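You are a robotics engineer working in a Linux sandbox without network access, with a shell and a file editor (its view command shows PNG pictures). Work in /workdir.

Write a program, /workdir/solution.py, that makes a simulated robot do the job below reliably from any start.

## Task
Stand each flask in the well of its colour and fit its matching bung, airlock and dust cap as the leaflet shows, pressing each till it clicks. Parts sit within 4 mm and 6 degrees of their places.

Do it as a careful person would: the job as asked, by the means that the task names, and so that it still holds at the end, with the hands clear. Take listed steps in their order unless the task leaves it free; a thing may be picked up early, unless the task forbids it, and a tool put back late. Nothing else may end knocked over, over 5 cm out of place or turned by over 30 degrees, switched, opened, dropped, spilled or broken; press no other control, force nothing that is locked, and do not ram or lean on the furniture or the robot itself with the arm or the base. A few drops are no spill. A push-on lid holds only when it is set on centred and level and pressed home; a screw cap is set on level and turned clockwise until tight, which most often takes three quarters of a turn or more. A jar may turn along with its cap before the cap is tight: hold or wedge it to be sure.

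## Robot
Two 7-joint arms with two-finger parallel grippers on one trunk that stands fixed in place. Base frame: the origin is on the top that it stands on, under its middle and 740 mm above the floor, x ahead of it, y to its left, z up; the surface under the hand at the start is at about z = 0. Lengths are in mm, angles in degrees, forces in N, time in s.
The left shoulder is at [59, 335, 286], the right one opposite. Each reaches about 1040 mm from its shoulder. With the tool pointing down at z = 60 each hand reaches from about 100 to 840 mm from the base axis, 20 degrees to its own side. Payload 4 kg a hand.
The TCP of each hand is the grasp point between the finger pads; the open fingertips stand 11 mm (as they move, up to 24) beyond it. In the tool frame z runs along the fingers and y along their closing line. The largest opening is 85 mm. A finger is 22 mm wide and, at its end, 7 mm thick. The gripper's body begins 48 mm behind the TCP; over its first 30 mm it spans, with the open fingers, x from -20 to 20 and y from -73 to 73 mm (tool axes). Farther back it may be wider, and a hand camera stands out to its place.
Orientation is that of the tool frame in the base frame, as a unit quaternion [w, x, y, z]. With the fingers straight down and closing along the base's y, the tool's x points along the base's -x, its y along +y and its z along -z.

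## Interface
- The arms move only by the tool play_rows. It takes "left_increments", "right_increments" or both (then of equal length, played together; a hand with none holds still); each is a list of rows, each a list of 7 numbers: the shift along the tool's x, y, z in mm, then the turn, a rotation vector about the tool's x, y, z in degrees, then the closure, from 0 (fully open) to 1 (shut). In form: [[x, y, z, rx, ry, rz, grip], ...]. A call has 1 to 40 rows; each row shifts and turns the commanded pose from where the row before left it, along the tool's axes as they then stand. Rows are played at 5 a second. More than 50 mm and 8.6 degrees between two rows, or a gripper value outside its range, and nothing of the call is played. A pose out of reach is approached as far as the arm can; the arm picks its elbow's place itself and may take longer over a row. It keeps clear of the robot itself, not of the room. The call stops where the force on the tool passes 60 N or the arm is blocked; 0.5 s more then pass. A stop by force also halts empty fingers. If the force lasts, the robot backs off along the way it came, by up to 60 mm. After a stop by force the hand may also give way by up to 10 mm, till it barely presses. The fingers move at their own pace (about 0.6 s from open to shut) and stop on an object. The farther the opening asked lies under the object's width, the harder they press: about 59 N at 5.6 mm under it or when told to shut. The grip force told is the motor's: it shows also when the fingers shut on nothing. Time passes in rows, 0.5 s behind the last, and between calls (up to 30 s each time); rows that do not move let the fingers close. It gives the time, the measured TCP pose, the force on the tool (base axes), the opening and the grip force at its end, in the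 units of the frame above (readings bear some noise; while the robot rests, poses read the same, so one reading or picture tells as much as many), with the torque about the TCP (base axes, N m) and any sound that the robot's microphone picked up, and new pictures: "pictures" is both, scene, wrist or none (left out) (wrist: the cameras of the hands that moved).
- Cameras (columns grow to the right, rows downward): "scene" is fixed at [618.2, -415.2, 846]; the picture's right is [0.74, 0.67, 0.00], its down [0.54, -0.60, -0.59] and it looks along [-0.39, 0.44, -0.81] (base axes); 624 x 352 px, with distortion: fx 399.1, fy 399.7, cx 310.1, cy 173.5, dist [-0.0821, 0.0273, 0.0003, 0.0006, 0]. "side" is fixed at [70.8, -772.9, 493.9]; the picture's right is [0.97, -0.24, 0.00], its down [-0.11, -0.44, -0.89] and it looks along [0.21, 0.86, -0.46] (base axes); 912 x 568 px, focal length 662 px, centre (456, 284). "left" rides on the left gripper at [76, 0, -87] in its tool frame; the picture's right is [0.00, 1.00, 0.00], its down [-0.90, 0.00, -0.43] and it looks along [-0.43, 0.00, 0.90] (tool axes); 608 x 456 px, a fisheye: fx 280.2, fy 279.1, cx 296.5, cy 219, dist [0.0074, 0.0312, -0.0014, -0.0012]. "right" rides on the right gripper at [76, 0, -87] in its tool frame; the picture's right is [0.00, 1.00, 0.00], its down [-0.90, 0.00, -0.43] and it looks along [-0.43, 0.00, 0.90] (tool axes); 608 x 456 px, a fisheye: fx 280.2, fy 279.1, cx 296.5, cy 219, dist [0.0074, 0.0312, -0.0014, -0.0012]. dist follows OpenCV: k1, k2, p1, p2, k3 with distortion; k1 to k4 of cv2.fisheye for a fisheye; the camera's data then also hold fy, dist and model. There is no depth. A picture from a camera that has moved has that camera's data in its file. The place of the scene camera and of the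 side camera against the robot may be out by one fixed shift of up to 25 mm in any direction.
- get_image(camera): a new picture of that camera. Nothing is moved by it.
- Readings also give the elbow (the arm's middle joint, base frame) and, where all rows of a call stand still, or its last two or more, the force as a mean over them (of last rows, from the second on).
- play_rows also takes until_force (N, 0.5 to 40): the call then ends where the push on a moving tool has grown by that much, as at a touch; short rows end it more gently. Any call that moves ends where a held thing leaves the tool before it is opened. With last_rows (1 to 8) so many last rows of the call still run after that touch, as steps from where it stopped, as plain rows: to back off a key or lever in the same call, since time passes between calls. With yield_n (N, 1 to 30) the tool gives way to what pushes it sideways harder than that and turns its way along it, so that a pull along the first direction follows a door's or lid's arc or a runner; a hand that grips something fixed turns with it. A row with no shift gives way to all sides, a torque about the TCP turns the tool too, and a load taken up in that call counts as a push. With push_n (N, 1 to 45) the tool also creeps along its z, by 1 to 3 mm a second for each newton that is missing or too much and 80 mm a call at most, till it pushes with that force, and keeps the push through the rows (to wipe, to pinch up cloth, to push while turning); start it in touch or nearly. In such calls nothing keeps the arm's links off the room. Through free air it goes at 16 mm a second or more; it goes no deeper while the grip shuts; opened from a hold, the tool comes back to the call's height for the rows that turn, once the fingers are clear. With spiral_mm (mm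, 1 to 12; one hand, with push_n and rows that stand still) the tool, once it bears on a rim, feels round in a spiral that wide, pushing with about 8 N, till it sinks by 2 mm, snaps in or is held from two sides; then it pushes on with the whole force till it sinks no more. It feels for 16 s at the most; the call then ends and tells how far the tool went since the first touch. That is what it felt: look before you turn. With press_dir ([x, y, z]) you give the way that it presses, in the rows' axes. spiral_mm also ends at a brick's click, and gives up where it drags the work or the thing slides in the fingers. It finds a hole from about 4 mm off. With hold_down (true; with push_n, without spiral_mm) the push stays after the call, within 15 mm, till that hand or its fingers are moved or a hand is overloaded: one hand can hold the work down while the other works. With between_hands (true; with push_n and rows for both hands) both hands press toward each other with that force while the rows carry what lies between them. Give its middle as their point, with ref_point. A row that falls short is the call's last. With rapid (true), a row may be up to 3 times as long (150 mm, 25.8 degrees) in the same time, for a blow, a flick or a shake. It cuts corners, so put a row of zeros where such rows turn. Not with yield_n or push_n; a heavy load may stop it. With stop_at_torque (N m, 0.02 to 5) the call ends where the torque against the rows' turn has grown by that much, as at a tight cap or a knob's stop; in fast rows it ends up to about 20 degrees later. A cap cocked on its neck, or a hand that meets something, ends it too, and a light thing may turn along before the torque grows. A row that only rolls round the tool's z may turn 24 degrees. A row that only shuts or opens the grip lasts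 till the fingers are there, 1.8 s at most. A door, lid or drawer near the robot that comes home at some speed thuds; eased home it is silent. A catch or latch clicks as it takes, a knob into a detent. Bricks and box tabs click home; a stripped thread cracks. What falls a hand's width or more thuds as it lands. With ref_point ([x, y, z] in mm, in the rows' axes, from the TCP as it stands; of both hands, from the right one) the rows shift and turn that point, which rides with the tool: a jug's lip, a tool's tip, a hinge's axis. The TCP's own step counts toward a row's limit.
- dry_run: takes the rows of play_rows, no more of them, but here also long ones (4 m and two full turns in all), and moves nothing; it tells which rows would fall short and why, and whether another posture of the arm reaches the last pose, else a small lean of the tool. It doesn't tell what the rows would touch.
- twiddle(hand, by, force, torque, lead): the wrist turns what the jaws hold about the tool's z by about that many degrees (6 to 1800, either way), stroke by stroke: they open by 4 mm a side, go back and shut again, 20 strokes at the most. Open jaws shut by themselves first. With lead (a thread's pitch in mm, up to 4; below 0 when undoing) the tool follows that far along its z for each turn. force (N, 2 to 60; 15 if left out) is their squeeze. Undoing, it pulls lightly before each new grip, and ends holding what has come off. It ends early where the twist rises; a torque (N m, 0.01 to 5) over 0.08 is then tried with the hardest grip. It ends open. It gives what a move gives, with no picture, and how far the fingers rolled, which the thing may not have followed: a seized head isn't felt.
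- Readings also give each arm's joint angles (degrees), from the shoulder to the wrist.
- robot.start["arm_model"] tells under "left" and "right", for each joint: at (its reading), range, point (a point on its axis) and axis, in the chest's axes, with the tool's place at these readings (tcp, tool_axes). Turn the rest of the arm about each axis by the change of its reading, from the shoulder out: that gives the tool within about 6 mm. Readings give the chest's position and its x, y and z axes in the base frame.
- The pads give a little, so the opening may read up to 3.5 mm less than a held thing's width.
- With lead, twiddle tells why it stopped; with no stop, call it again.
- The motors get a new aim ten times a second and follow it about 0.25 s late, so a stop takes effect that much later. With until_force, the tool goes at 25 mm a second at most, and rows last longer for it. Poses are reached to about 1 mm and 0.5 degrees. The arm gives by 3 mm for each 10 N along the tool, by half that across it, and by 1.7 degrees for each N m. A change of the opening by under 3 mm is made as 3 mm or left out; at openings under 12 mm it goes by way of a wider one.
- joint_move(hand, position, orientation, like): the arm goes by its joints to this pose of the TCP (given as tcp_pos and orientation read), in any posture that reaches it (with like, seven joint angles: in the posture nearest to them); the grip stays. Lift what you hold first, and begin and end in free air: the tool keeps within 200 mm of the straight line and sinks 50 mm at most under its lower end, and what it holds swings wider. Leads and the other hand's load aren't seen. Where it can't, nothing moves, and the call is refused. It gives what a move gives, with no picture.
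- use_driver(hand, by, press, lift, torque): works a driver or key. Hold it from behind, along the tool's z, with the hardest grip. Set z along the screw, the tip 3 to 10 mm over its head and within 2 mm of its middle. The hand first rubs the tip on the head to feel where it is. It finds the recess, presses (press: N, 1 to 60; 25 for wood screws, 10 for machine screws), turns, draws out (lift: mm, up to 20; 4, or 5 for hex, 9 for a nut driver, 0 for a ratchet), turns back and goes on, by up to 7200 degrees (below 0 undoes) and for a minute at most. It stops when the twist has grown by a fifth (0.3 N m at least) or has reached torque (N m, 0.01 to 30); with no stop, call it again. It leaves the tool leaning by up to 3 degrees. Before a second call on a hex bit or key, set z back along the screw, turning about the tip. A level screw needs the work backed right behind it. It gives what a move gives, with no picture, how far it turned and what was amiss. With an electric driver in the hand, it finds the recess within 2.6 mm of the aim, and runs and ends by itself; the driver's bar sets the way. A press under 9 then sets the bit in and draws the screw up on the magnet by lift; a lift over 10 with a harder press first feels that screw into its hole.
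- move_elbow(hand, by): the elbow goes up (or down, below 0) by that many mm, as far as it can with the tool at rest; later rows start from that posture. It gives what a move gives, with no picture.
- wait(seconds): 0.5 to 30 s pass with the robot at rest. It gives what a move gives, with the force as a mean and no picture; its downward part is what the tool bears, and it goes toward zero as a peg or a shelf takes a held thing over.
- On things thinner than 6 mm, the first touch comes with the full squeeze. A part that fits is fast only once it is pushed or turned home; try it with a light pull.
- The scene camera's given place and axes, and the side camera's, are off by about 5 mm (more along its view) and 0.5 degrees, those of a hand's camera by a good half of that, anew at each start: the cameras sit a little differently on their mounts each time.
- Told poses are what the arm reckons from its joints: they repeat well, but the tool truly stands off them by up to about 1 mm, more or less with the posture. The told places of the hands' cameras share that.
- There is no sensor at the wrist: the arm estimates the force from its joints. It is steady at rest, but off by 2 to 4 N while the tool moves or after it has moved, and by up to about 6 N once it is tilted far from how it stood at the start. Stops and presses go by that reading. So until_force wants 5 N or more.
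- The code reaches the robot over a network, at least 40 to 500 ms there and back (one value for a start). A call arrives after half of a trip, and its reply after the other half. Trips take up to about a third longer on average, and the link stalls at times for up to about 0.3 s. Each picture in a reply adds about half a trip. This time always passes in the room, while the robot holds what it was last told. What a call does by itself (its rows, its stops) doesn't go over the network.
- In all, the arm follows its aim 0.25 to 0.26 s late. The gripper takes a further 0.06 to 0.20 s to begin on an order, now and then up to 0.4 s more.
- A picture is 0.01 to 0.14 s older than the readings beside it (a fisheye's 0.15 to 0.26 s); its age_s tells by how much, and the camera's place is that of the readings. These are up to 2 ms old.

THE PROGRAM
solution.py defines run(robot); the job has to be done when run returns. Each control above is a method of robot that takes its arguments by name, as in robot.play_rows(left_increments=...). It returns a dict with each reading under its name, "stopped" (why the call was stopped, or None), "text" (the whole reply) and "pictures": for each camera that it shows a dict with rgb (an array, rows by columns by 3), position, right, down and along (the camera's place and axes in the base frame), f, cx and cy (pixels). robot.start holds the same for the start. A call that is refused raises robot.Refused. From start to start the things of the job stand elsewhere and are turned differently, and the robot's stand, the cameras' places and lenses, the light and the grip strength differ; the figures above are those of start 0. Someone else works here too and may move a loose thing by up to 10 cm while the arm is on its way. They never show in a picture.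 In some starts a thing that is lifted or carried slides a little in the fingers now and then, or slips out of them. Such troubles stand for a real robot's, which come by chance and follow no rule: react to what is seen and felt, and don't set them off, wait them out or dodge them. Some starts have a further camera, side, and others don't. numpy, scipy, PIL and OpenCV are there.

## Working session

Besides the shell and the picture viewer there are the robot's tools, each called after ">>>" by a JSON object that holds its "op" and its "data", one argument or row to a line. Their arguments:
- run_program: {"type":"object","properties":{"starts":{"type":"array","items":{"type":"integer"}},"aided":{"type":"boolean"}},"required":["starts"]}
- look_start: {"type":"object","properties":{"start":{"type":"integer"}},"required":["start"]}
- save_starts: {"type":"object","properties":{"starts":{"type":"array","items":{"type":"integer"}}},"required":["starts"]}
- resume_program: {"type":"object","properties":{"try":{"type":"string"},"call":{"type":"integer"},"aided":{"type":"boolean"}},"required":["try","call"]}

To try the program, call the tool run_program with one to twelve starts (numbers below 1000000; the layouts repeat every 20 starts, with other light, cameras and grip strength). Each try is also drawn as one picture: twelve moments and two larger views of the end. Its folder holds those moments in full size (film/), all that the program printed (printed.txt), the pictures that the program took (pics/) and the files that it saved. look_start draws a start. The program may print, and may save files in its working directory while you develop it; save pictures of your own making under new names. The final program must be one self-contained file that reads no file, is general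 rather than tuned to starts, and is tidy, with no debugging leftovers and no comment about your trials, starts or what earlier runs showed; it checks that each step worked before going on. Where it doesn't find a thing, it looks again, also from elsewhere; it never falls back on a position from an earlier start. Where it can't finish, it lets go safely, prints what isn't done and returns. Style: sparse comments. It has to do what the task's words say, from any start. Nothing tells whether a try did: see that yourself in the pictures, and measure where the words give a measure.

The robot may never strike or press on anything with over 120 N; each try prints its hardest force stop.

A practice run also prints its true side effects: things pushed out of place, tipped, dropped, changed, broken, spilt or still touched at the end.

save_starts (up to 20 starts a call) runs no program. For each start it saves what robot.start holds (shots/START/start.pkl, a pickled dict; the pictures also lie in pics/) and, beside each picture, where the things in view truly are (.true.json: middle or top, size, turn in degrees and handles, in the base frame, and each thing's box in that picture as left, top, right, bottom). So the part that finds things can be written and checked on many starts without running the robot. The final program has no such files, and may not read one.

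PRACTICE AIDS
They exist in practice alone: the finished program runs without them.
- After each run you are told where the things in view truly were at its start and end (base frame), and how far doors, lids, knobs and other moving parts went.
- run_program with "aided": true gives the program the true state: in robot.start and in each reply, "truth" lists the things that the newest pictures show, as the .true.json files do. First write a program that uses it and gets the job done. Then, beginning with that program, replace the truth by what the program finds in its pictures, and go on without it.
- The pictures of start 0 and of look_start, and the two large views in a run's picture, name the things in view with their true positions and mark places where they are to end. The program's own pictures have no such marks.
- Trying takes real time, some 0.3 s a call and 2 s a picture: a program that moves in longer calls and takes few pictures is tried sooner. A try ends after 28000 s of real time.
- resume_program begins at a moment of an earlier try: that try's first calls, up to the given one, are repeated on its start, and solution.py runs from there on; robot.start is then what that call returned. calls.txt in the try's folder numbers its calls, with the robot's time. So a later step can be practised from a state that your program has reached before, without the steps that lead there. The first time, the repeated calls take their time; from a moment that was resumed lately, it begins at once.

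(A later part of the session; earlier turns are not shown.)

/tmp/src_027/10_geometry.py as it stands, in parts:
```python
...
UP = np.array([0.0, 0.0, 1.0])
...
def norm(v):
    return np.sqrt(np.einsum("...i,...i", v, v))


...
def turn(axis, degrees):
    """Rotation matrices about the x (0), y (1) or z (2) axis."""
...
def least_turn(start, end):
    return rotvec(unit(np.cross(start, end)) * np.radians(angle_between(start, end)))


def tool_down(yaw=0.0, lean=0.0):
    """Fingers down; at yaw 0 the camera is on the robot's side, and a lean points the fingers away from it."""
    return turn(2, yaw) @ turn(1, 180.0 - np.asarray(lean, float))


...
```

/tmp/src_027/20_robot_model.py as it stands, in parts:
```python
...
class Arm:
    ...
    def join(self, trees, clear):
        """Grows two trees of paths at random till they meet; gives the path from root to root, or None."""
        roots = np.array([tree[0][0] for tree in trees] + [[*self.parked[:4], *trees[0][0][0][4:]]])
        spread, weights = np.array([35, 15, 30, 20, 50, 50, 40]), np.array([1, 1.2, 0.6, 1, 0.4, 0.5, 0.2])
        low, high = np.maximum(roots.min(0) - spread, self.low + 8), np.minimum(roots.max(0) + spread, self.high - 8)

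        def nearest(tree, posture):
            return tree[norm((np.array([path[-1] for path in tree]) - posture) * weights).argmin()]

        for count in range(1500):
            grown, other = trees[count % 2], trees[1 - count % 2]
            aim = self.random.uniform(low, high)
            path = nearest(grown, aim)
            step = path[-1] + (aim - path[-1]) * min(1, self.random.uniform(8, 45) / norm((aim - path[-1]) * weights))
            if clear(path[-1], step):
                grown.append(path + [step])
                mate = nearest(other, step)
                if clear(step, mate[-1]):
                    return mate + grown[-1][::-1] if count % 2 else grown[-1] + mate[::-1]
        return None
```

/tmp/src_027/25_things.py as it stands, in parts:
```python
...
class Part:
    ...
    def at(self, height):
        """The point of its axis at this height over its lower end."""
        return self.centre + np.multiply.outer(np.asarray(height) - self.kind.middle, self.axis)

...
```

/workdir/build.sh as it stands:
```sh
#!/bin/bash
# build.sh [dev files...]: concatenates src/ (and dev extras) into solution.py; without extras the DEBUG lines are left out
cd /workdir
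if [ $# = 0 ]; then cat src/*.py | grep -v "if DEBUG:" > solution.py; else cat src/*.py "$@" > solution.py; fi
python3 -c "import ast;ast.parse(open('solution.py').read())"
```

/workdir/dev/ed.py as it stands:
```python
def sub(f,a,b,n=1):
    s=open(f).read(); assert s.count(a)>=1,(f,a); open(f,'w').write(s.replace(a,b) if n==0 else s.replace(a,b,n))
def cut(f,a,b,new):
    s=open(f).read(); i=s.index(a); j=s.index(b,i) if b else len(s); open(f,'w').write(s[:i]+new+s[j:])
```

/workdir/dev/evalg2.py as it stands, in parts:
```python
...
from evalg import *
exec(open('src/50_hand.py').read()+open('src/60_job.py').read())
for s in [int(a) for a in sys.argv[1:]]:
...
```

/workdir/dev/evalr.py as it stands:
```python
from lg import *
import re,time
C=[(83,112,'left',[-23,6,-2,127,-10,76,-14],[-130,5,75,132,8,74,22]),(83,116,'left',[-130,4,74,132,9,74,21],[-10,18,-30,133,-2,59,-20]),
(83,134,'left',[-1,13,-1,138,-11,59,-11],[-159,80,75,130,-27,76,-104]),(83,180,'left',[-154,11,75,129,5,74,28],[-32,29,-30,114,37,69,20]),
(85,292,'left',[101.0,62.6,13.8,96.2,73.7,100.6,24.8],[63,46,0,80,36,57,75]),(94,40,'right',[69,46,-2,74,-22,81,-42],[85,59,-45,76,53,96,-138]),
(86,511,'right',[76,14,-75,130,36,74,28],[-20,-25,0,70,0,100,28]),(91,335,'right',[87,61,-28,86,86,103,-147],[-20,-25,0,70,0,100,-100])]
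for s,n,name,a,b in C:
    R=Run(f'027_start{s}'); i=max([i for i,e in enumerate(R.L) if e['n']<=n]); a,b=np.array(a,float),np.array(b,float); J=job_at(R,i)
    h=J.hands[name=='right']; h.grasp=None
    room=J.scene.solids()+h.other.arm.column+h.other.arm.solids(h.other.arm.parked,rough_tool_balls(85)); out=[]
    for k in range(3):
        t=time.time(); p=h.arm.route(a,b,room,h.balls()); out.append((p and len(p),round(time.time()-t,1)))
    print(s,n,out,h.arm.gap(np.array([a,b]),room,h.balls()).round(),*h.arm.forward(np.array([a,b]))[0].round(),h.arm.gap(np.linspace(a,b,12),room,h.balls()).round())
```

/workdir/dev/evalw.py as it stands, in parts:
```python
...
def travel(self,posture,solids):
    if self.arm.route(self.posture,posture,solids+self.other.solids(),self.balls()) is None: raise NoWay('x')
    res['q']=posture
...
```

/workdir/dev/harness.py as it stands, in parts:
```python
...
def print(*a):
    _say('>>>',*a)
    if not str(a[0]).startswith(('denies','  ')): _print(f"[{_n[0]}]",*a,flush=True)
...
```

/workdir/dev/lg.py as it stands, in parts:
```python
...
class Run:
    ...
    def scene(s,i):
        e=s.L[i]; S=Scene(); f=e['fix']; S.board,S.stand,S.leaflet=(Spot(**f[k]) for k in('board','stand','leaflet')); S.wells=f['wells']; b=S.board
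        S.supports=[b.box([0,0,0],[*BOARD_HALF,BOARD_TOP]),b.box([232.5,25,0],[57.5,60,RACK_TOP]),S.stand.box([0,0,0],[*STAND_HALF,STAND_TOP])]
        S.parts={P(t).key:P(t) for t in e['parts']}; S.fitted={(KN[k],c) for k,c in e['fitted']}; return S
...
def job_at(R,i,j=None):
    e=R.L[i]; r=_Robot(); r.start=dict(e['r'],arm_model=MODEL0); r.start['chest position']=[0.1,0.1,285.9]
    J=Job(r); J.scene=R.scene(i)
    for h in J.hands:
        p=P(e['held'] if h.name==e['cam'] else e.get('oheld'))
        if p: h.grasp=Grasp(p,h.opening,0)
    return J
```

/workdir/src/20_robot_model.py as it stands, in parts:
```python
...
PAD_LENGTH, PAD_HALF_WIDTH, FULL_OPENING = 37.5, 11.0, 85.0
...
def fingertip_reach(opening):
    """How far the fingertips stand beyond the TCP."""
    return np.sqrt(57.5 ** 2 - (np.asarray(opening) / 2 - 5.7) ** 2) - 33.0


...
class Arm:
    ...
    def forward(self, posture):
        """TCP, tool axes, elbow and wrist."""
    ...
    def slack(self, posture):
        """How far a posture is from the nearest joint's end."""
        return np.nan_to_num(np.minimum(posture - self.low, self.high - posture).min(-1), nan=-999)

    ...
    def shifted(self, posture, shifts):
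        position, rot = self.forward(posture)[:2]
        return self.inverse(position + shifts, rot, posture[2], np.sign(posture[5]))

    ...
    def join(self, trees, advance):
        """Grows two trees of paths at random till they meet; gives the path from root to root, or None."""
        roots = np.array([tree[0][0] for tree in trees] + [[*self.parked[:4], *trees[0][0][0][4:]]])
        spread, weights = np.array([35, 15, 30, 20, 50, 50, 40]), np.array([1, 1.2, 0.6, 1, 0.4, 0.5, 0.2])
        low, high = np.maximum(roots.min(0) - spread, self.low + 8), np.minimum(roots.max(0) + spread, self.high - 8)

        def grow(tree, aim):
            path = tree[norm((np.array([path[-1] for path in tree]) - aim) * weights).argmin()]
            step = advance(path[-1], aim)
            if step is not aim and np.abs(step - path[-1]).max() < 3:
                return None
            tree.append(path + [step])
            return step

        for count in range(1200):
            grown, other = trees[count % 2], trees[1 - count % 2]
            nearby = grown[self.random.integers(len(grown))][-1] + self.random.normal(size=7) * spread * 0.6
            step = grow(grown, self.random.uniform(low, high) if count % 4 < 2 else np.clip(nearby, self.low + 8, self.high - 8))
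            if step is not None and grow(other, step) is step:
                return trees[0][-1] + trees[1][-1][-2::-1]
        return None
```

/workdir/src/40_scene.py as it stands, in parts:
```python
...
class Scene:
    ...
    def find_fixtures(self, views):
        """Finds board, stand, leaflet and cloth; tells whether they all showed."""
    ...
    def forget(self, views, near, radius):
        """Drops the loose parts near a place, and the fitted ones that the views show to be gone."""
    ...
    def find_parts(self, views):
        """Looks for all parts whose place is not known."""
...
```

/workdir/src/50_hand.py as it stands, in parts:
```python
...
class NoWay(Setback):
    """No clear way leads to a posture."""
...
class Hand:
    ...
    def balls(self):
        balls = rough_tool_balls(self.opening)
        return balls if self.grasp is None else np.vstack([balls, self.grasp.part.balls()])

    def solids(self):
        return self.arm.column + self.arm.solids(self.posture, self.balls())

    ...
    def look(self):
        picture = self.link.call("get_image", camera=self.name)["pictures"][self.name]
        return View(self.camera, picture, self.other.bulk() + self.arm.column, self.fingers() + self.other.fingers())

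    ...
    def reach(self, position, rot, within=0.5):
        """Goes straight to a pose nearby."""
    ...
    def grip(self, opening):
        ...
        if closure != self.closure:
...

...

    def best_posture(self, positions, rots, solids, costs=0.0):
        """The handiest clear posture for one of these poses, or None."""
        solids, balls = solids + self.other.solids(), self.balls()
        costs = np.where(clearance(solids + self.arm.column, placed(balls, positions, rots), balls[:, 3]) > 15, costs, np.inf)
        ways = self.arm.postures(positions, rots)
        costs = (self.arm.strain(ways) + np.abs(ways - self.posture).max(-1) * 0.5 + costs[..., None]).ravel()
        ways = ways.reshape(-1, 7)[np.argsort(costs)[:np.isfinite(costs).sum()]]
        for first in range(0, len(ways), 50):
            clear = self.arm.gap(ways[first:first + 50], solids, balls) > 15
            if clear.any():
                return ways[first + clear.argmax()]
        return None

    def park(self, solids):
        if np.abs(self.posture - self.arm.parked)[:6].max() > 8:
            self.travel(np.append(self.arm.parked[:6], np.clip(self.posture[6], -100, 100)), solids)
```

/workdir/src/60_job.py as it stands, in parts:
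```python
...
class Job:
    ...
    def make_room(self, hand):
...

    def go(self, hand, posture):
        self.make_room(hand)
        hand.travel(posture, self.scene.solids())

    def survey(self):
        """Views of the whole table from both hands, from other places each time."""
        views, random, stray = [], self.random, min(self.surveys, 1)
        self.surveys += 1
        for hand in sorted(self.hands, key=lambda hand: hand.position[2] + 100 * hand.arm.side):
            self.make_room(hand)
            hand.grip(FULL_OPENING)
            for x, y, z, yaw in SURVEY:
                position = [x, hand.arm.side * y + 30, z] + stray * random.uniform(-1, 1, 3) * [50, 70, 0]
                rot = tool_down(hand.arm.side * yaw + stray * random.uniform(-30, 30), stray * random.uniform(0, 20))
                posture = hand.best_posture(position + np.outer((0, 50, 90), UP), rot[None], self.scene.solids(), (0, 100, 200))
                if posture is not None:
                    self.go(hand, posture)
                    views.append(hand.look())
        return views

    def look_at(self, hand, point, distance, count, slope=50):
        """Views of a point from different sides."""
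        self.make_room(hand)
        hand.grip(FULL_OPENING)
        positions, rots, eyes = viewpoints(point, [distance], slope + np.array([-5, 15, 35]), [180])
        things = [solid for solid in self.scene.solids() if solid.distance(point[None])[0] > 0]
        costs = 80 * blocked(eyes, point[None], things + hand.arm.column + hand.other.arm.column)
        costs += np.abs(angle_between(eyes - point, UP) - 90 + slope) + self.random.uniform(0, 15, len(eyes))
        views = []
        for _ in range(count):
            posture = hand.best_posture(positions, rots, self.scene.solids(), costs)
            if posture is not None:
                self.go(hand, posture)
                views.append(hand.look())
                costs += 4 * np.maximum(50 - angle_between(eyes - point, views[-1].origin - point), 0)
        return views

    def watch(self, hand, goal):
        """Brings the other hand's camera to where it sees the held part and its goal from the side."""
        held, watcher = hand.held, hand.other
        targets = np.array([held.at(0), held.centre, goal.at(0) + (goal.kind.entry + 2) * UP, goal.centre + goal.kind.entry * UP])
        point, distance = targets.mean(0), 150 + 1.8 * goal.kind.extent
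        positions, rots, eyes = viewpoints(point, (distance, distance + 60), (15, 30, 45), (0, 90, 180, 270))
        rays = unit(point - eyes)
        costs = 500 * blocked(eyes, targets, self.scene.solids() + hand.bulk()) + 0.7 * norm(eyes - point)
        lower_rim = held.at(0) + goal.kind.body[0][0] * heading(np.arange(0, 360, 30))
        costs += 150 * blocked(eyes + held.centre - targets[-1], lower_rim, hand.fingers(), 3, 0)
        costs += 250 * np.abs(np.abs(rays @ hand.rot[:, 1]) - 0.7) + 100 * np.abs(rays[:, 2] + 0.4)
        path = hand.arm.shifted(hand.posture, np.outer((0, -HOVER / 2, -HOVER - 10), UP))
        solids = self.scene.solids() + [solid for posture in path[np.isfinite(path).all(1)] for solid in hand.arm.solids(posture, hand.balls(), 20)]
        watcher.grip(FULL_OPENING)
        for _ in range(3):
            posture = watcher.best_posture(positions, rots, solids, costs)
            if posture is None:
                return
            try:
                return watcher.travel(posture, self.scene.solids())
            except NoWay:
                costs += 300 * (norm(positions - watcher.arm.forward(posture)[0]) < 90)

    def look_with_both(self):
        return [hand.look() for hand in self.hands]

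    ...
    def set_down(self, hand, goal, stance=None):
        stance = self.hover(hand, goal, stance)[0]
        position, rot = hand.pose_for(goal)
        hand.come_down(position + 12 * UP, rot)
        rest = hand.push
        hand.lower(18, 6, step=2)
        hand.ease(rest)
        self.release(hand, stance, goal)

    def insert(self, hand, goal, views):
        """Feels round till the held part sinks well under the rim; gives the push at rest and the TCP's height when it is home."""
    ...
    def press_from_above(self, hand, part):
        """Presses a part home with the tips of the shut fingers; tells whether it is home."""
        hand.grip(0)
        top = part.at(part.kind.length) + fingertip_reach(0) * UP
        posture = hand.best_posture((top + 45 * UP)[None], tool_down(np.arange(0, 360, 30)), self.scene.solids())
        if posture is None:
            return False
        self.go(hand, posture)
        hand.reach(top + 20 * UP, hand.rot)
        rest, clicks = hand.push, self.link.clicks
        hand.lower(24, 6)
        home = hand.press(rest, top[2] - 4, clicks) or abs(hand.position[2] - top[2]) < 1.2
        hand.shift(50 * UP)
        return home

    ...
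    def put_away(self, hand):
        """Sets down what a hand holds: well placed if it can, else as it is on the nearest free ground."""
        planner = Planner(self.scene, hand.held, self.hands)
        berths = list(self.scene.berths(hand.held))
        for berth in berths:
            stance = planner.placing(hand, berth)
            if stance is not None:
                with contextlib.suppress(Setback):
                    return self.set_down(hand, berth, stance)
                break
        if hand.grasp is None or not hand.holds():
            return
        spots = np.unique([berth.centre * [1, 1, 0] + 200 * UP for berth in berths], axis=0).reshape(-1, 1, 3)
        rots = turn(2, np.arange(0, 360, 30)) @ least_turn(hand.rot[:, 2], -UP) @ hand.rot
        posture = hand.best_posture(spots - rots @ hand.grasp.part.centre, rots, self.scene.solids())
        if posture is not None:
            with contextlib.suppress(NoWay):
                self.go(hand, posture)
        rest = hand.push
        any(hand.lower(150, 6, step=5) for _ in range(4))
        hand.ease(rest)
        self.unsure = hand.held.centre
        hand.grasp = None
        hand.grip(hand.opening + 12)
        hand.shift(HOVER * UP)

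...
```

```bash
cd /workdir && python3 - <<'E'
import sys; sys.path.insert(0,'dev')
from ed import *
cut('src/20_robot_model.py','        for count in range(1200):',None,'''        for count in range(1500):
            grown, other = trees[count % 2], trees[1 - count % 2]
            node = grown[self.random.integers(len(grown))][-1]
            aim = self.shifted(node, self.random.normal(size=3) * 120)
            if count % 4 < 2 or self.slack(aim) < 8 or np.abs(aim - node).max() > 100:
                aim = self.random.uniform(low, high)
            step = grow(grown, aim)
            if step is not None and grow(other, step) is step:
                return trees[0][-1] + trees[1][-1][-2::-1]
        return None


''')
sub('src/20_robot_model.py','np.abs(step - path[-1]).max() < 3:','np.abs(step - path[-1]).max() < 5:')
E
cd dev; export OMP_NUM_THREADS=1; time python3 evalr.py | cut -c1-70; sed -n '/def route/,$p' ../src/20_robot_model.py
```

```text
83 112 [(2, 5.8), (3, 8.9), (2, 0.5)] [30. 18.] [197. 326. 223.] [-24.
83 116 [(4, 4.9), (2, 6.3), (3, 10.5)] [17. 30.] [-24. 247. 221.] [171
83 134 [(5, 8.8), (5, 4.5), (5, 6.9)] [18. -5.] [156. 278. 156.] [ 29.
83 180 [(3, 8.4), (4, 1.6), (4, 9.1)] [30. 30.] [ -6. 212. 222.] [322.
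85 292 [(3, 0.1), (5, 1.1), (3, 2.3)] [-1. 22.] [328. -82. 274.] [ 454
94 40 [(3, 1.4), (4, 1.1), (None, 9.6)] [30. 12.] [107. 157. 155.] [ 5
86 511 [(2, 1.6), (3, 0.2), (3, 0.5)] [26. 30.] [  15. -128.  219.] [ 
91 335 [(2, 0.1), (3, 0.5), (3, 0.1)] [19. 30.] [239. 197. 180.] [ 269
    def route(self, start, goal, solids, balls, margin=14.0):
        """Postures to pass on a clear way from start to goal, or None."""
        ends = self.gap(np.array([start, goal]), solids, balls)

        def advance(a, b):
            """The farthest clear posture on the line from a to b."""
            steps = np.linspace(a, b, int(np.abs(b - a).max() / 2) + 2)
            near_ends = [gap - 1 + 0.4 * np.abs(steps - end).max(-1) for gap, end in zip(ends, (start, goal))]
            needed, count = np.minimum(np.minimum(*near_ends), margin), len(steps)
            for stride in (5, 1):
                tight = self.gap(steps[:count:stride], solids, balls) < needed[:count:stride]
                count = max(stride * tight.argmax(), 1) if tight.any() else count
            return b if count == len(steps) else steps[int(0.8 * (count - 1))]

        def clear(a, b):
            return advance(a, b) is b

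        def exits(end):
            return [[end]] + [[end, q] for q in self.shifted(end, np.outer((60, 130, 220), UP))
                              if self.slack(q) > 3 and np.abs(q - end).max() < 70 and clear(end, q)]

        def duration(path):
            return sum(np.abs(b - a).max() + 15 for a, b in zip(path, path[1:]))

        if clear(start, goal):
            return [goal]
        trees = exits(start), exits(goal)
        for out, back in sorted(itertools.product(*trees), key=lambda pair: duration(pair[0] + pair[1][::-1]))[1:]:
            if clear(out[-1], back[-1]):
                return out[1:] + back[::-1]
        path = self.join(trees, advance)
        if path is None:
            return None
        short, last = [], 0
        while last < len(path) - 1:
            last = next(i for i in range(len(path) - 1, last, -1) if i == last + 1 or clear(path[last], path[i]))
            short.append(path[last])
        return short

    def join(self, trees, advance):
        """Grows two trees of paths at random till they meet; gives the path from root to root, or None."""
        roots = np.array([tree[0][0] for tree in trees] + [[*self.parked[:4], *trees[0][0][0][4:]]])
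        spread, weights = np.array([35, 15, 30, 20, 50, 50, 40]), np.array([1, 1.2, 0.6, 1, 0.4, 0.5, 0.2])
        low, high = np.maximum(roots.min(0) - spread, self.low + 8), np.minimum(roots.max(0) + spread, self.high - 8)

        def grow(tree, aim):
            path = tree[norm((np.array([path[-1] for path in tree]) - aim) * weights).argmin()]
            step = advance(path[-1], aim)
            if step is not aim and np.abs(step - path[-1]).max() < 5:
                return None
            tree.append(path + [step])
            return step

        for count in range(1500):
            grown, other = trees[count % 2], trees[1 - count % 2]
            node = grown[self.random.integers(len(grown))][-1]
            aim = self.shifted(node, self.random.normal(size=3) * 120)
            if count % 4 < 2 or self.slack(aim) < 8 or np.abs(aim - node).max() > 100:
                aim = self.random.uniform(low, high)
            step = grow(grown, aim)
            if step is not None and grow(other, step) is step:
                return trees[0][-1] + trees[1][-1][-2::-1]
        return None


real	1m36.279s
user	1m35.619s
sys	0m0.385s
```

```bash
cd /workdir && python3 - <<'E'
import sys; sys.path.insert(0,'dev')
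from ed import *
f='src/60_job.py'
sub('src/50_hand.py','''    def best_posture(self, positions, rots, solids, costs=0.0):''','''    def best_posture(self, positions, rots, solids, costs):''')
sub('src/50_hand.py','''    def park(self''','''    def visit(self, positions, rots, solids, costs=0.0, reserved=()):
        """Goes to the handiest of these poses that it can get to and that is out of the reserved room; tells whether there was one."""
        for _ in range(3):
            posture = self.best_posture(positions, rots, [*solids, *reserved], costs)
            if posture is None:
                break
            try:
                self.travel(posture, solids)
                return True
            except NoWay:
                costs = costs + 300 * (norm(positions - self.arm.forward(posture)[0]) < 90)
        return False

    def park(self''')
cut(f,'                posture = hand.best_posture(position + np.outer','        return views','''                if hand.visit(position + np.outer((0, 50, 90), UP), rot[None], self.scene.solids(), np.array([0, 100, 200])):
                    views.append(hand.look())
''')
sub(f,'''            posture = hand.best_posture(positions, rots, self.scene.solids(), costs)
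            if posture is not None:
                self.go(hand, posture)
                views''','''            if hand.visit(positions, rots, self.scene.solids(), costs):
                views''')
cut(f,'        solids = self.scene.solids() + [solid for posture in path','    def look_with_both','''        swept = [solid for posture in path[np.isfinite(path).all(1)] for solid in hand.arm.solids(posture, hand.balls(), 20)]
        watcher.grip(FULL_OPENING)
        watcher.visit(positions, rots, self.scene.solids(), costs, swept)

''')
cut(f,'        hand.grip(0)\n        top = part.at','        hand.reach(top + 20','''        self.make_room(hand)
        hand.grip(0)
        top = part.at(part.kind.length) + fingertip_reach(0) * UP
        if not hand.visit((top + 45 * UP)[None], tool_down(np.arange(0, 360, 30)), self.scene.solids()):
            return False
''')
cut(f,'        posture = hand.best_posture(spots','        rest = hand.push\n        any(','''        with contextlib.suppress(NoWay):
            self.make_room(hand)
        hand.visit(spots - rots @ hand.grasp.part.centre, rots, self.scene.solids())
''')
E
grep -n "best_posture\|visit" src/*.py dev/harness.py; cd dev;  export OMP_NUM_THREADS=1; python3 evalw.py bung | head -3; cat > t.py <<'E'
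from lg import *
R=Run('027_start85'); J=job_at(R,73); h=J.hands[0]
print(h.grasp is not None)
Hand.travel=lambda s,p,solids:print('travel',s.name,p.round())
rots = turn(2, np.arange(0, 360, 30)) @ least_turn(h.rot[:, 2], -UP) @ h.rot
for berths in (list(J.scene.berths(h.held)),[]):
    spots = np.unique([berth.centre * [1, 1, 0] + 200 * UP for berth in berths], axis=0).reshape(-1, 1, 3)
    print(h.visit(spots - rots @ h.grasp.part.centre, rots, J.scene.solids()))
print(h.visit(np.array([[340,100,300.]]), tool_down(np.arange(0, 360, 30)), J.scene.solids()))
print(h.visit([300,300,250] + np.outer((0, 50, 90), UP), tool_down(0)[None], J.scene.solids(), np.array([0, 100, 200])))
def no(*a): raise NoWay('x')
Hand.travel=no
spots = np.unique([berth.centre * [1, 1, 0] + 200 * UP for berth in J.scene.berths(h.held)], axis=0).reshape(-1, 1, 3)
print(h.visit(spots - rots @ h.grasp.part.centre, rots, J.scene.solids()))
print(h.visit(np.array([[340,100,300.]]), tool_down(np.arange(0, 360, 30)), J.scene.solids()))
print(h.visit([300,300,250] + np.outer((0, 50, 90), UP), tool_down(0)[None], J.scene.solids(), np.array([0, 100, 200])))
S=J.scene; S.forget([],np.zeros(3),1e9); S.find_parts([]); print(len(S.parts), S.find_fixtures([]))
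E
python3 t.py
```

```text
src/50_hand.py:179:    def best_posture(self, positions, rots, solids, costs):
src/50_hand.py:192:    def visit(self, positions, rots, solids, costs=0.0, reserved=()):
src/50_hand.py:195:            posture = self.best_posture(positions, rots, [*solids, *reserved], costs)
src/60_job.py:63:                if hand.visit(position + np.outer((0, 50, 90), UP), rot[None], self.scene.solids(), np.array([0, 100, 200])):
src/60_job.py:77:            if hand.visit(positions, rots, self.scene.solids(), costs):
src/60_job.py:96:        watcher.visit(positions, rots, self.scene.solids(), costs, swept)
src/60_job.py:251:        if not hand.visit((top + 45 * UP)[None], tool_down(np.arange(0, 360, 30)), self.scene.solids()):
src/60_job.py:373:        hand.visit(spots - rots @ hand.grasp.part.centre, rots, self.scene.solids())
bung 30 none 0
    tilt sd [ 0.55  0.62  0.8   0.92 10.  ]
    low wires [ 0.   19.55 26.97 29.54 30.87]
True
travel left [ 27.   8.  15. 118.  -3.  54.   4.]
True
False
travel left [39.  8.  0. 99.  0. 73. 81.]
True
travel left [ 80. -15.  60. 124.  15.  65. 153.]
True
False
False
False
6 False
```

```bash
cd /workdir && ./build.sh && grep -n "DEBUG" solution.py; python3 -m pyflakes solution.py 2>&1 | head; wc solution.py
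```

```text
python3.13: No module named pyflakes
  1975  12177 101173 solution.py
```

>>> {"op": "run_program", "data": {
  "starts": [100,101,102,103,104,105,106,107,108,109]
}}

```text
start 100: the program ran to its end; ended at 1209 s after 603 calls; force stops 0; side effects: none; picture: runs/028_start100/film.png
truly, at the start (base frame, mm): slate flask stand middle [367.0, 50.0, 27.0], turned 88.0 degrees; ginger flask middle [424.0, 335.0, 70.0], turned 53.0 degrees; nettle flask middle [260.0, 230.0, 70.0], turned 38.0 degrees; bramble flask middle [408.0, 249.0, 70.0], turned 92.0 degrees; rubber bung middle [158.0, -13.0, 14.0], turned 66.0 degrees; airlock middle [428.0, -125.0, 24.0], turned -29.0 degrees; dust cap middle [257.0, 39.0, 16.0], turned -126.0 degrees; rubber bung middle [210.0, 306.0, 23.0], turned 120.0 degrees; airlock middle [296.0, -354.0, 15.0], turned -90.0 degrees; dust cap middle [245.0, -206.0, 16.0], turned -176.0 degrees; rubber bung middle [190.0, -188.0, 23.0], turned 119.0 degrees; airlock middle [363.0, -269.0, 15.0], turned 172.0 degrees; dust cap middle [81.0, -33.0, 7.0], turned 98.0 degrees; airlock leaflet middle [617.0, 62.0, 133.0], turned -85.0 degrees; airlock parts board middle [305.0, 60.0, 13.0], turned -90.0 degrees
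truly, at the end (base frame, mm): slate flask stand middle [367.0, 50.0, 27.0], turned 88.0 degrees; ginger flask middle [364.0, -38.0, 88.0], turned -52.0 degrees; nettle flask middle [368.0, 50.0, 88.0], turned 32.0 degrees; bramble flask middle [372.0, 139.0, 88.0], turned 70.0 degrees; rubber bung middle [364.0, -38.0, 151.0], turned 100.0 degrees; airlock middle [364.0, -38.0, 178.0], turned -97.0 degrees; dust cap middle [364.0, -38.0, 206.0], turned -105.0 degrees; rubber bung middle [368.0, 50.0, 151.0], turned 110.0 degrees; airlock middle [368.0, 50.0, 178.0], turned -80.0 degrees; dust cap middle [368.0, 50.0, 206.0], turned -154.0 degrees; rubber bung middle [372.0, 139.0, 151.0], turned 173.0 degrees; airlock middle [372.0, 139.0, 178.0], turned 57.0 degrees; dust cap middle [372.0, 139.0, 206.0], turned -136.0 degrees
the red flask left the fingers; looking again
the yellow dust cap is not where it was; looking again
All parts are fitted.

start 101: the program ran to its end; ended at 1183 s after 525 calls; force stops 0; side effects: none; picture: runs/028_start101/film.png
truly, at the start (base frame, mm): slate flask stand middle [389.0, 9.0, 27.0], turned -73.0 degrees; ginger flask middle [319.0, 275.0, 70.0], turned 85.0 degrees; nettle flask middle [212.0, 191.0, 70.0], turned -70.0 degrees; bramble flask middle [498.0, 211.0, 58.0], turned 80.0 degrees; rubber bung middle [121.0, -182.0, 14.0], turned -55.0 degrees; airlock middle [437.0, -188.0, 24.0], turned -61.0 degrees; dust cap middle [193.0, -97.0, 16.0], turned 77.0 degrees; rubber bung middle [246.0, 34.0, 23.0], turned -9.0 degrees; airlock middle [330.0, -255.0, 40.0], turned -90.0 degrees; dust cap middle [180.0, -266.0, 16.0], turned 31.0 degrees; rubber bung middle [211.0, 284.0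, 23.0], turned 55.0 degrees; airlock middle [308.0, -383.0, 15.0], turned 86.0 degrees; dust cap middle [119.0, -31.0, 7.0], turned -132.0 degrees; airlock leaflet middle [622.0, 72.0, 133.0], turned -83.0 degrees; airlock parts board middle [305.0, 10.0, 13.0], turned -90.0 degrees; teal t-shirt middle [308.0, -539.0, 35.0], its own corners (two of the hem, then the upper outer ends) [[333.0, -599.0, 1.0], [286.0, -548.0, 1.0], [319.0, -433.0, 1.0], [348.0, -515.0, 1.0]], the middle of its top edge [330.0, -523.0, 77.0], 17% lying open
truly, at the end (base frame, mm): slate flask stand middle [390.0, 8.0, 27.0], turned -73.0 degrees; ginger flask middle [365.0, 91.0, 88.0], turned 59.0 degrees; nettle flask middle [391.0, 7.0, 88.0], turned -96.0 degrees; bramble flask middle [415.0, -78.0, 88.0], turned -25.0 degrees; rubber bung middle [365.0, 91.0, 151.0], turned 16.0 degrees; airlock middle [365.0, 91.0, 178.0], turned -161.0 degrees; dust cap middle [365.0, 91.0, 206.0], turned 127.0 degrees; rubber bung middle [391.0, 7.0, 151.0], turned -3.0 degrees; airlock middle [391.0, 7.0, 178.0], turned -76.0 degrees; dust cap middle [391.0, 7.0, 206.0], turned 78.0 degrees; rubber bung middle [415.0, -78.0, 151.0], turned 26.0 degrees; airlock middle [415.0, -78.0, 178.0], turned -122.0 degrees; dust cap middle [415.0, -78.0, 206.0], turned -59.0 degrees
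All parts are fitted.

start 102: the program ran to its end; ended at 938 s after 516 calls; force stops 0; side effects: none; picture: runs/028_start102/film.png
truly, at the start (base frame, mm): slate flask stand middle [339.0, 46.0, 27.0], turned 28.0 degrees; ginger flask middle [220.0, 309.0, 70.0], turned -165.0 degrees; nettle flask middle [326.0, 265.0, 70.0], turned -21.0 degrees; bramble flask middle [422.0, 227.0, 70.0], turned 37.0 degrees; rubber bung middle [245.0, -186.0, 23.0], turned -95.0 degrees; airlock middle [388.0, -132.0, 24.0], turned 93.0 degrees; dust cap middle [92.0, -112.0, 7.0], turned 163.0 degrees; rubber bung middle [313.0, 182.0, 23.0], turned -16.0 degrees; airlock middle [236.0, -277.0, 24.0], turned 175.0 degrees; dust cap middle [169.0, -285.0, 14.0], turned 146.0 degrees; rubber bung middle [182.0, 201.0, 23.0], turned 79.0 degrees; airlock middle [417.0, -217.0, 24.0], turned 43.0 degrees; dust cap middle [115.0, -29.0, 7.0], turned 76.0 degrees; airlock leaflet middle [622.0, 44.0, 133.0], turned -85.0 degrees; airlock parts board middle [305.0, 10.0, 13.0], turned -90.0 degrees; teal t-shirt middle [308.0, -539.0, 35.0], its own corners (two of the hem, then the upper outer ends) [[333.0, -599.0, 1.0], [286.0, -548.0, 1.0], [319.0, -433.0, 1.0], [348.0, -515.0, 1.0]], the middle of its top edge [330.0, -523.0, 77.0], 17% lying open
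truly, at the end (base frame, mm): slate flask stand middle [340.0, 46.0, 27.0], turned 28.0 degrees; ginger flask middle [263.0, 5.0, 88.0], turned -131.0 degrees; nettle flask middle [340.0, 47.0, 88.0], turned -45.0 degrees; bramble flask middle [418.0, 88.0, 88.0], turned 28.0 degrees; rubber bung middle [263.0, 5.0, 151.0], turned -92.0 degrees; airlock middle [263.0, 5.0, 178.0], turned -18.0 degrees; dust cap middle [263.0, 5.0, 206.0], turned -146.0 degrees; rubber bung middle [340.0, 47.0, 151.0], turned -33.0 degrees; airlock middle [340.0, 47.0, 178.0], turned -147.0 degrees; dust cap middle [340.0, 47.0, 206.0], turned 174.0 degrees; rubber bung middle [418.0, 88.0, 151.0], turned 54.0 degrees; airlock middle [418.0, 88.0, 178.0], turned -86.0 degrees; dust cap middle [418.0, 88.0, 206.0], turned 146.0 degrees
All parts are fitted.

start 103: the program ran to its end; ended at 1363 s after 641 calls; force stops 0; side effects: none; picture: runs/028_start103/film.png
truly, at the start (base frame, mm): slate flask stand middle [340.0, 10.0, 27.0], turned -90.0 degrees; ginger flask middle [289.0, 315.0, 70.0], turned 134.0 degrees; nettle flask middle [86.0, 248.0, 27.0], turned 87.0 degrees; bramble flask middle [390.0, 199.0, 70.0], turned -112.0 degrees; rubber bung middle [232.0, -58.0, 23.0], turned -76.0 degrees; airlock middle [475.0, -165.0, 15.0], turned -21.0 degrees; dust cap middle [144.0, -102.0, 7.0], turned -127.0 degrees; rubber bung middle [177.0, 1.0, 23.0], turned -170.0 degrees; airlock middle [412.0, -219.0, 24.0], turned -8.0 degrees; dust cap middle [214.0, -274.0, 16.0], turned -117.0 degrees; rubber bung middle [256.0, 156.0, 23.0], turned -71.0 degrees; airlock middle [400.0, -294.0, 24.0], turned 84.0 degrees; dust cap middle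 [57.0, -193.0, 7.0], turned -179.0 degrees; teal t-shirt middle [309.0, -539.0, 35.0], its own corners (two of the hem, then the upper outer ends) [[333.0, -599.0, 1.0], [286.0, -548.0, 1.0], [320.0, -433.0, 1.0], [348.0, -514.0, 1.0]], the middle of its top edge [330.0, -523.0, 77.0], 17% lying open; airlock leaflet middle [635.0, 28.0, 133.0], turned -86.0 degrees; airlock parts board middle [305.0, 10.0, 13.0], turned -90.0 degrees
truly, at the end (base frame, mm): slate flask stand middle [341.0, 10.0, 27.0], turned -90.0 degrees; ginger flask middle [342.0, 97.0, 88.0], turned 128.0 degrees; nettle flask middle [342.0, 9.0, 88.0], turned -32.0 degrees; bramble flask middle [341.0, -79.0, 88.0], turned -143.0 degrees; rubber bung middle [342.0, 97.0, 151.0], turned -26.0 degrees; airlock middle [342.0, 97.0, 178.0], turned 10.0 degrees; dust cap middle [342.0, 97.0, 206.0], turned -69.0 degrees; rubber bung middle [342.0, 9.0, 151.0], turned 165.0 degrees; airlock middle [342.0, 9.0, 178.0], turned 94.0 degrees; dust cap middle [342.0, 9.0, 206.0], turned -57.0 degrees; rubber bung middle [341.0, -79.0, 151.0], turned -106.0 degrees; airlock middle [341.0, -79.0, 178.0], turned -86.0 degrees; dust cap middle [341.0, -79.0, 206.0], turned -103.0 degrees
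the red flask left the fingers; looking again
All parts are fitted.

start 104: the program ran to its end; ended at 1183 s after 597 calls; force stops 0; side effects: none; picture: runs/028_start104/film.png
truly, at the start (base frame, mm): slate flask stand middle [296.0, 52.0, 27.0], turned -92.0 degrees; ginger flask middle [357.0, 358.0, 70.0], turned 36.0 degrees; nettle flask middle [192.0, 346.0, 70.0], turned -175.0 degrees; bramble flask middle [323.0, 251.0, 70.0], turned -92.0 degrees; rubber bung middle [72.0, -56.0, 14.0], turned -137.0 degrees; airlock middle [402.0, -149.0, 15.0], turned -33.0 degrees; dust cap middle [212.0, 35.0, 16.0], turned -177.0 degrees; rubber bung middle [175.0, 187.0, 23.0], turned 153.0 degrees; airlock middle [357.0, -207.0, 24.0], turned -45.0 degrees; dust cap middle [349.0, -259.0, 16.0], turned -175.0 degrees; rubber bung middle [151.0, 95.0, 23.0], turned 45.0 degrees; airlock middle [244.0, -146.0, 40.0], turned -92.0 degrees; dust cap middle [70.0, 106.0, 7.0], turned 159.0 degrees; airlock leaflet middle [562.0, 83.0, 133.0], turned -92.0 degrees; airlock parts board middle [261.0, 53.0, 13.0], turned -92.0 degrees
truly, at the end (base frame, mm): slate flask stand middle [297.0, 52.0, 27.0], turned -92.0 degrees; ginger flask middle [300.0, 140.0, 88.0], turned -34.0 degrees; nettle flask middle [298.0, 51.0, 88.0], turned 162.0 degrees; bramble flask middle [294.0, -35.0, 88.0], turned -159.0 degrees; rubber bung middle [300.0, 140.0, 151.0], turned -74.0 degrees; airlock middle [300.0, 140.0, 178.0], turned 60.0 degrees; dust cap middle [300.0, 140.0, 206.0], turned 130.0 degrees; rubber bung middle [298.0, 51.0, 151.0], turned 121.0 degrees; airlock middle [298.0, 51.0, 178.0], turned 89.0 degrees; dust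 cap middle [298.0, 51.0, 206.0], turned 160.0 degrees; rubber bung middle [294.0, -35.0, 151.0], turned -7.0 degrees; airlock middle [294.0, -35.0, 178.0], turned -58.0 degrees; dust cap middle [294.0, -35.0, 206.0], turned 102.0 degrees
All parts are fitted.

start 105: the program ran to its end; ended at 1226 s after 548 calls; force stops 0; side effects: none; picture: runs/028_start105/film.png
truly, at the start (base frame, mm): slate flask stand middle [340.0, 10.0, 27.0], turned -90.0 degrees; ginger flask middle [334.0, 302.0, 70.0], turned 78.0 degrees; nettle flask middle [190.0, 234.0, 70.0], turned 108.0 degrees; bramble flask middle [510.0, 156.0, 53.0], turned 93.0 degrees; rubber bung middle [224.0, -75.0, 23.0], turned -123.0 degrees; airlock middle [497.0, -107.0, 15.0], turned 30.0 degrees; dust cap middle [149.0, -39.0, 7.0], turned -44.0 degrees; rubber bung middle [238.0, 39.0, 23.0], turned -36.0 degrees; airlock middle [243.0, -302.0, 24.0], turned -43.0 degrees; dust cap middle [217.0, -240.0, 16.0], turned -90.0 degrees; rubber bung middle [161.0, 146.0, 14.0], turned 19.0 degrees; airlock middle [209.0, -311.0, 21.0], turned -17.0 degrees; dust cap middle [135.0, -165.0, 7.0], turned 151.0 degrees; airlock leaflet middle [624.0, 114.0, 133.0], turned -98.0 degrees; airlock parts board middle [305.0, 10.0, 13.0], turned -90.0 degrees; teal t-shirt middle [309.0, -539.0, 35.0], its own corners (two of the hem, then the upper outer ends) [[333.0, -599.0, 1.0], [286.0, -548.0, 1.0], [320.0, -433.0, 1.0], [348.0, -514.0, 1.0]], the middle of its top edge [330.0, -523.0, 77.0], 17% lying open
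truly, at the end (base frame, mm): slate flask stand middle [340.0, 10.0, 27.0], turned -90.0 degrees; ginger flask middle [341.0, 98.0, 88.0], turned 26.0 degrees; nettle flask middle [341.0, 10.0, 88.0], turned 111.0 degrees; bramble flask middle [340.0, -78.0, 88.0], turned 124.0 degrees; rubber bung middle [341.0, 98.0, 151.0], turned -102.0 degrees; airlock middle [341.0, 98.0, 178.0], turned 144.0 degrees; dust cap middle [341.0, 98.0, 206.0], turned -21.0 degrees; rubber bung middle [341.0, 10.0, 151.0], turned -43.0 degrees; airlock middle [341.0, 10.0, 178.0], turned -34.0 degrees; dust cap middle [341.0, 10.0, 206.0], turned -76.0 degrees; rubber bung middle [340.0, -78.0, 151.0], turned 165.0 degrees; airlock middle [340.0, -78.0, 178.0], turned -156.0 degrees; dust cap middle [340.0, -78.0, 206.0], turned -137.0 degrees
there is no way to take the red airlock; looking again
All parts are fitted.

start 106: the program ran to its end; ended at 1200 s after 560 calls; force stops 0; side effects: none; picture: runs/028_start106/film.png
truly, at the start (base frame, mm): slate flask stand middle [340.0, 10.0, 27.0], turned -90.0 degrees; ginger flask middle [231.0, 314.0, 70.0], turned 56.0 degrees; nettle flask middle [390.0, 306.0, 70.0], turned -54.0 degrees; bramble flask middle [337.0, 208.0, 70.0], turned 170.0 degrees; rubber bung middle [73.0, -210.0, 14.0], turned -156.0 degrees; airlock middle [484.0, -18.0, 15.0], turned -27.0 degrees; dust cap middle [127.0, -83.0, 7.0], turned 18.0 degrees; rubber bung middle [240.0, 185.0, 23.0], turned -54.0 degrees; airlock middle [418.0, -295.0, 24.0], turned 95.0 degrees; dust cap middle [240.0, -270.0, 16.0], turned -123.0 degrees; rubber bung middle [158.0, 59.0, 14.0], turned 31.0 degrees; airlock middle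 [330.0, -317.0, 15.0], turned 158.0 degrees; dust cap middle [258.0, -69.0, 16.0], turned 178.0 degrees; airlock leaflet middle [615.0, 46.0, 133.0], turned -94.0 degrees; airlock parts board middle [305.0, 10.0, 13.0], turned -90.0 degrees; teal t-shirt middle [308.0, -539.0, 35.0], its own corners (two of the hem, then the upper outer ends) [[333.0, -599.0, 1.0], [286.0, -548.0, 1.0], [319.0, -433.0, 1.0], [348.0, -515.0, 1.0]], the middle of its top edge [330.0, -523.0, 77.0], 17% lying open
truly, at the end (base frame, mm): slate flask stand middle [340.0, 10.0, 27.0], turned -90.0 degrees; ginger flask middle [339.0, 98.0, 88.0], turned -85.0 degrees; nettle flask middle [340.0, 11.0, 88.0], turned -78.0 degrees; bramble flask middle [340.0, -77.0, 88.0], turned 165.0 degrees; rubber bung middle [339.0, 98.0, 151.0], turned -43.0 degrees; airlock middle [339.0, 98.0, 178.0], turned -142.0 degrees; dust cap middle [339.0, 98.0, 206.0], turned 50.0 degrees; rubber bung middle [340.0, 11.0, 151.0], turned -116.0 degrees; airlock middle [340.0, 11.0, 178.0], turned -71.0 degrees; dust cap middle [340.0, 11.0, 206.0], turned -101.0 degrees; rubber bung middle [340.0, -77.0, 151.0], turned -29.0 degrees; airlock middle [340.0, -77.0, 178.0], turned 8.0 degrees; dust cap middle [340.0, -77.0, 206.0], turned -123.0 degrees
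the yellow bung left the fingers; looking again
the yellow airlock left the fingers; looking again
All parts are fitted.

start 107: the program ran to its end; ended at 1205 s after 607 calls; force stops 0; side effects: none; picture: runs/028_start107/film.png
truly, at the start (base frame, mm): slate flask stand middle [393.0, 31.0, 27.0], turned 86.0 degrees; ginger flask middle [268.0, 313.0, 70.0], turned -74.0 degrees; nettle flask middle [196.0, 215.0, 70.0], turned -35.0 degrees; bramble flask middle [411.0, 227.0, 70.0], turned -80.0 degrees; rubber bung middle [198.0, -36.0, 23.0], turned -171.0 degrees; airlock middle [404.0, -151.0, 24.0], turned -30.0 degrees; dust cap middle [194.0, -188.0, 16.0], turned -174.0 degrees; rubber bung middle [207.0, 63.0, 23.0], turned -50.0 degrees; airlock middle [382.0, -414.0, 15.0], turned -100.0 degrees; dust cap middle [165.0, -256.0, 13.0], turned 13.0 degrees; rubber bung middle [306.0, 179.0, 23.0], turned 89.0 degrees; airlock middle [277.0, 49.0, 24.0], turned -142.0 degrees; dust cap middle [113.0, -115.0, 7.0], turned -81.0 degrees; airlock leaflet middle [610.0, 76.0, 133.0], turned -96.0 degrees; airlock parts board middle [312.0, 14.0, 13.0], turned -92.0 degrees; teal t-shirt middle [308.0, -539.0, 35.0], its own corners (two of the hem, then the upper outer ends) [[333.0, -599.0, 1.0], [286.0, -548.0, 1.0], [319.0, -433.0, 1.0], [348.0, -515.0, 1.0]], the middle of its top edge [330.0, -523.0, 77.0], 17% lying open
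truly, at the end (base frame, mm): slate flask stand middle [394.0, 31.0, 27.0], turned 86.0 degrees; ginger flask middle [389.0, -58.0, 88.0], turned -103.0 degrees; nettle flask middle [394.0, 30.0, 88.0], turned -96.0 degrees; bramble flask middle [400.0, 119.0, 88.0], turned -90.0 degrees; rubber bung middle [389.0, -58.0, 151.0], turned -165.0 degrees; airlock middle [389.0, -58.0, 178.0], turned -69.0 degrees; dust cap middle [389.0, -58.0, 206.0], turned -126.0 degrees; rubber bung middle [394.0, 30.0, 151.0], turned -163.0 degrees; airlock middle [394.0, 30.0, 178.0], turned -6.0 degrees; dust cap middle [394.0, 30.0, 206.0], turned 2.0 degrees; rubber bung middle [400.0, 119.0, 151.0], turned 81.0 degrees; airlock middle [400.0, 119.0, 178.0], turned -141.0 degrees; dust cap middle [400.0, 119.0, 206.0], turned -70.0 degrees
the fingers missed the green bung; looking again
the red dust cap left the fingers; looking again
All parts are fitted.

start 108: the program ran to its end; ended at 1088 s after 529 calls; force stops 0; side effects: none; picture: runs/028_start108/film.png
truly, at the start (base frame, mm): slate flask stand middle [340.0, 10.0, 27.0], turned -90.0 degrees; ginger flask middle [412.0, 303.0, 70.0], turned 34.0 degrees; nettle flask middle [178.0, 298.0, 70.0], turned 64.0 degrees; bramble flask middle [325.0, 199.0, 70.0], turned 83.0 degrees; rubber bung middle [106.0, -55.0, 14.0], turned -61.0 degrees; airlock middle [420.0, -48.0, 24.0], turned -83.0 degrees; dust cap middle [201.0, -215.0, 16.0], turned 114.0 degrees; rubber bung middle [149.0, 15.0, 15.0], turned -87.0 degrees; airlock middle [526.0, -230.0, 15.0], turned 178.0 degrees; dust cap middle [257.0, -304.0, 15.0], turned -158.0 degrees; rubber bung middle [224.0,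 123.0, 23.0], turned -142.0 degrees; airlock middle [412.0, -282.0, 24.0], turned 93.0 degrees; dust cap middle [204.0, -104.0, 16.0], turned -54.0 degrees; airlock leaflet middle [597.0, 123.0, 133.0], turned -91.0 degrees; teal t-shirt middle [308.0, -539.0, 35.0], its own corners (two of the hem, then the upper outer ends) [[333.0, -599.0, 1.0], [286.0, -548.0, 1.0], [319.0, -433.0, 1.0], [348.0, -515.0, 1.0]], the middle of its top edge [330.0, -523.0, 77.0], 17% lying open; airlock parts board middle [305.0, 10.0, 13.0], turned -90.0 degrees
truly, at the end (base frame, mm): slate flask stand middle [340.0, 10.0, 27.0], turned -90.0 degrees; ginger flask middle [340.0, 97.0, 88.0], turned 9.0 degrees; nettle flask middle [340.0, 10.0, 88.0], turned 59.0 degrees; bramble flask middle [340.0, -78.0, 88.0], turned 50.0 degrees; rubber bung middle [340.0, 97.0, 151.0], turned -22.0 degrees; airlock middle [340.0, 97.0, 178.0], turned 52.0 degrees; dust cap middle [340.0, 97.0, 206.0], turned 150.0 degrees; rubber bung middle [340.0, 10.0, 151.0], turned 75.0 degrees; airlock middle [340.0, 10.0, 178.0], turned 149.0 degrees; dust cap middle [340.0, 10.0, 206.0], turned -81.0 degrees; rubber bung middle [340.0, -78.0, 151.0], turned 163.0 degrees; airlock middle [340.0, -78.0, 178.0], turned -65.0 degrees; dust cap middle [340.0, -78.0, 206.0], turned -37.0 degrees
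All parts are fitted.

start 109: the program ran to its end; ended at 1035 s after 530 calls; force stops 0; side effects: none; picture: runs/028_start109/film.png
truly, at the start (base frame, mm): slate flask stand middle [352.0, 60.0, 27.0], turned -92.0 degrees; ginger flask middle [411.0, 457.0, 27.0], turned 176.0 degrees; nettle flask middle [210.0, 327.0, 70.0], turned 79.0 degrees; bramble flask middle [390.0, 262.0, 70.0], turned 9.0 degrees; rubber bung middle [121.0, -70.0, 14.0], turned -142.0 degrees; airlock middle [431.0, -123.0, 24.0], turned -11.0 degrees; dust cap middle [119.0, 15.0, 7.0], turned -16.0 degrees; rubber bung middle [269.0, 149.0, 23.0], turned 25.0 degrees; airlock middle [417.0, -209.0, 24.0], turned -138.0 degrees; dust cap middle [228.0, -232.0, 16.0], turned -47.0 degrees; rubber bung middle [165.0, 176.0, 16.0], turned 86.0 degrees; airlock middle [242.0, -170.0, 24.0], turned 154.0 degrees; dust cap middle [241.0, -33.0, 16.0], turned -135.0 degrees; airlock leaflet middle [600.0, 51.0, 133.0], turned -84.0 degrees; airlock parts board middle [317.0, 61.0, 13.0], turned -92.0 degrees
truly, at the end (base frame, mm): slate flask stand middle [353.0, 60.0, 27.0], turned -92.0 degrees; ginger flask middle [356.0, 148.0, 88.0], turned -157.0 degrees; nettle flask middle [352.0, 60.0, 88.0], turned 9.0 degrees; bramble flask middle [351.0, -27.0, 88.0], turned 1.0 degrees; rubber bung middle [356.0, 148.0, 151.0], turned -108.0 degrees; airlock middle [356.0, 148.0, 178.0], turned -101.0 degrees; dust cap middle [356.0, 148.0, 206.0], turned 25.0 degrees; rubber bung middle [352.0, 60.0, 151.0], turned -31.0 degrees; airlock middle [352.0, 60.0, 178.0], turned 137.0 degrees; dust cap middle [352.0, 60.0, 206.0], turned -8.0 degrees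; rubber bung middle [351.0, -27.0, 151.0], turned 41.0 degrees; airlock middle [351.0, -27.0, 178.0], turned -38.0 degrees; dust cap middle [351.0, -27.0, 206.0], turned -93.0 degrees
the yellow dust cap is not where it was; looking again
All parts are fitted.
```

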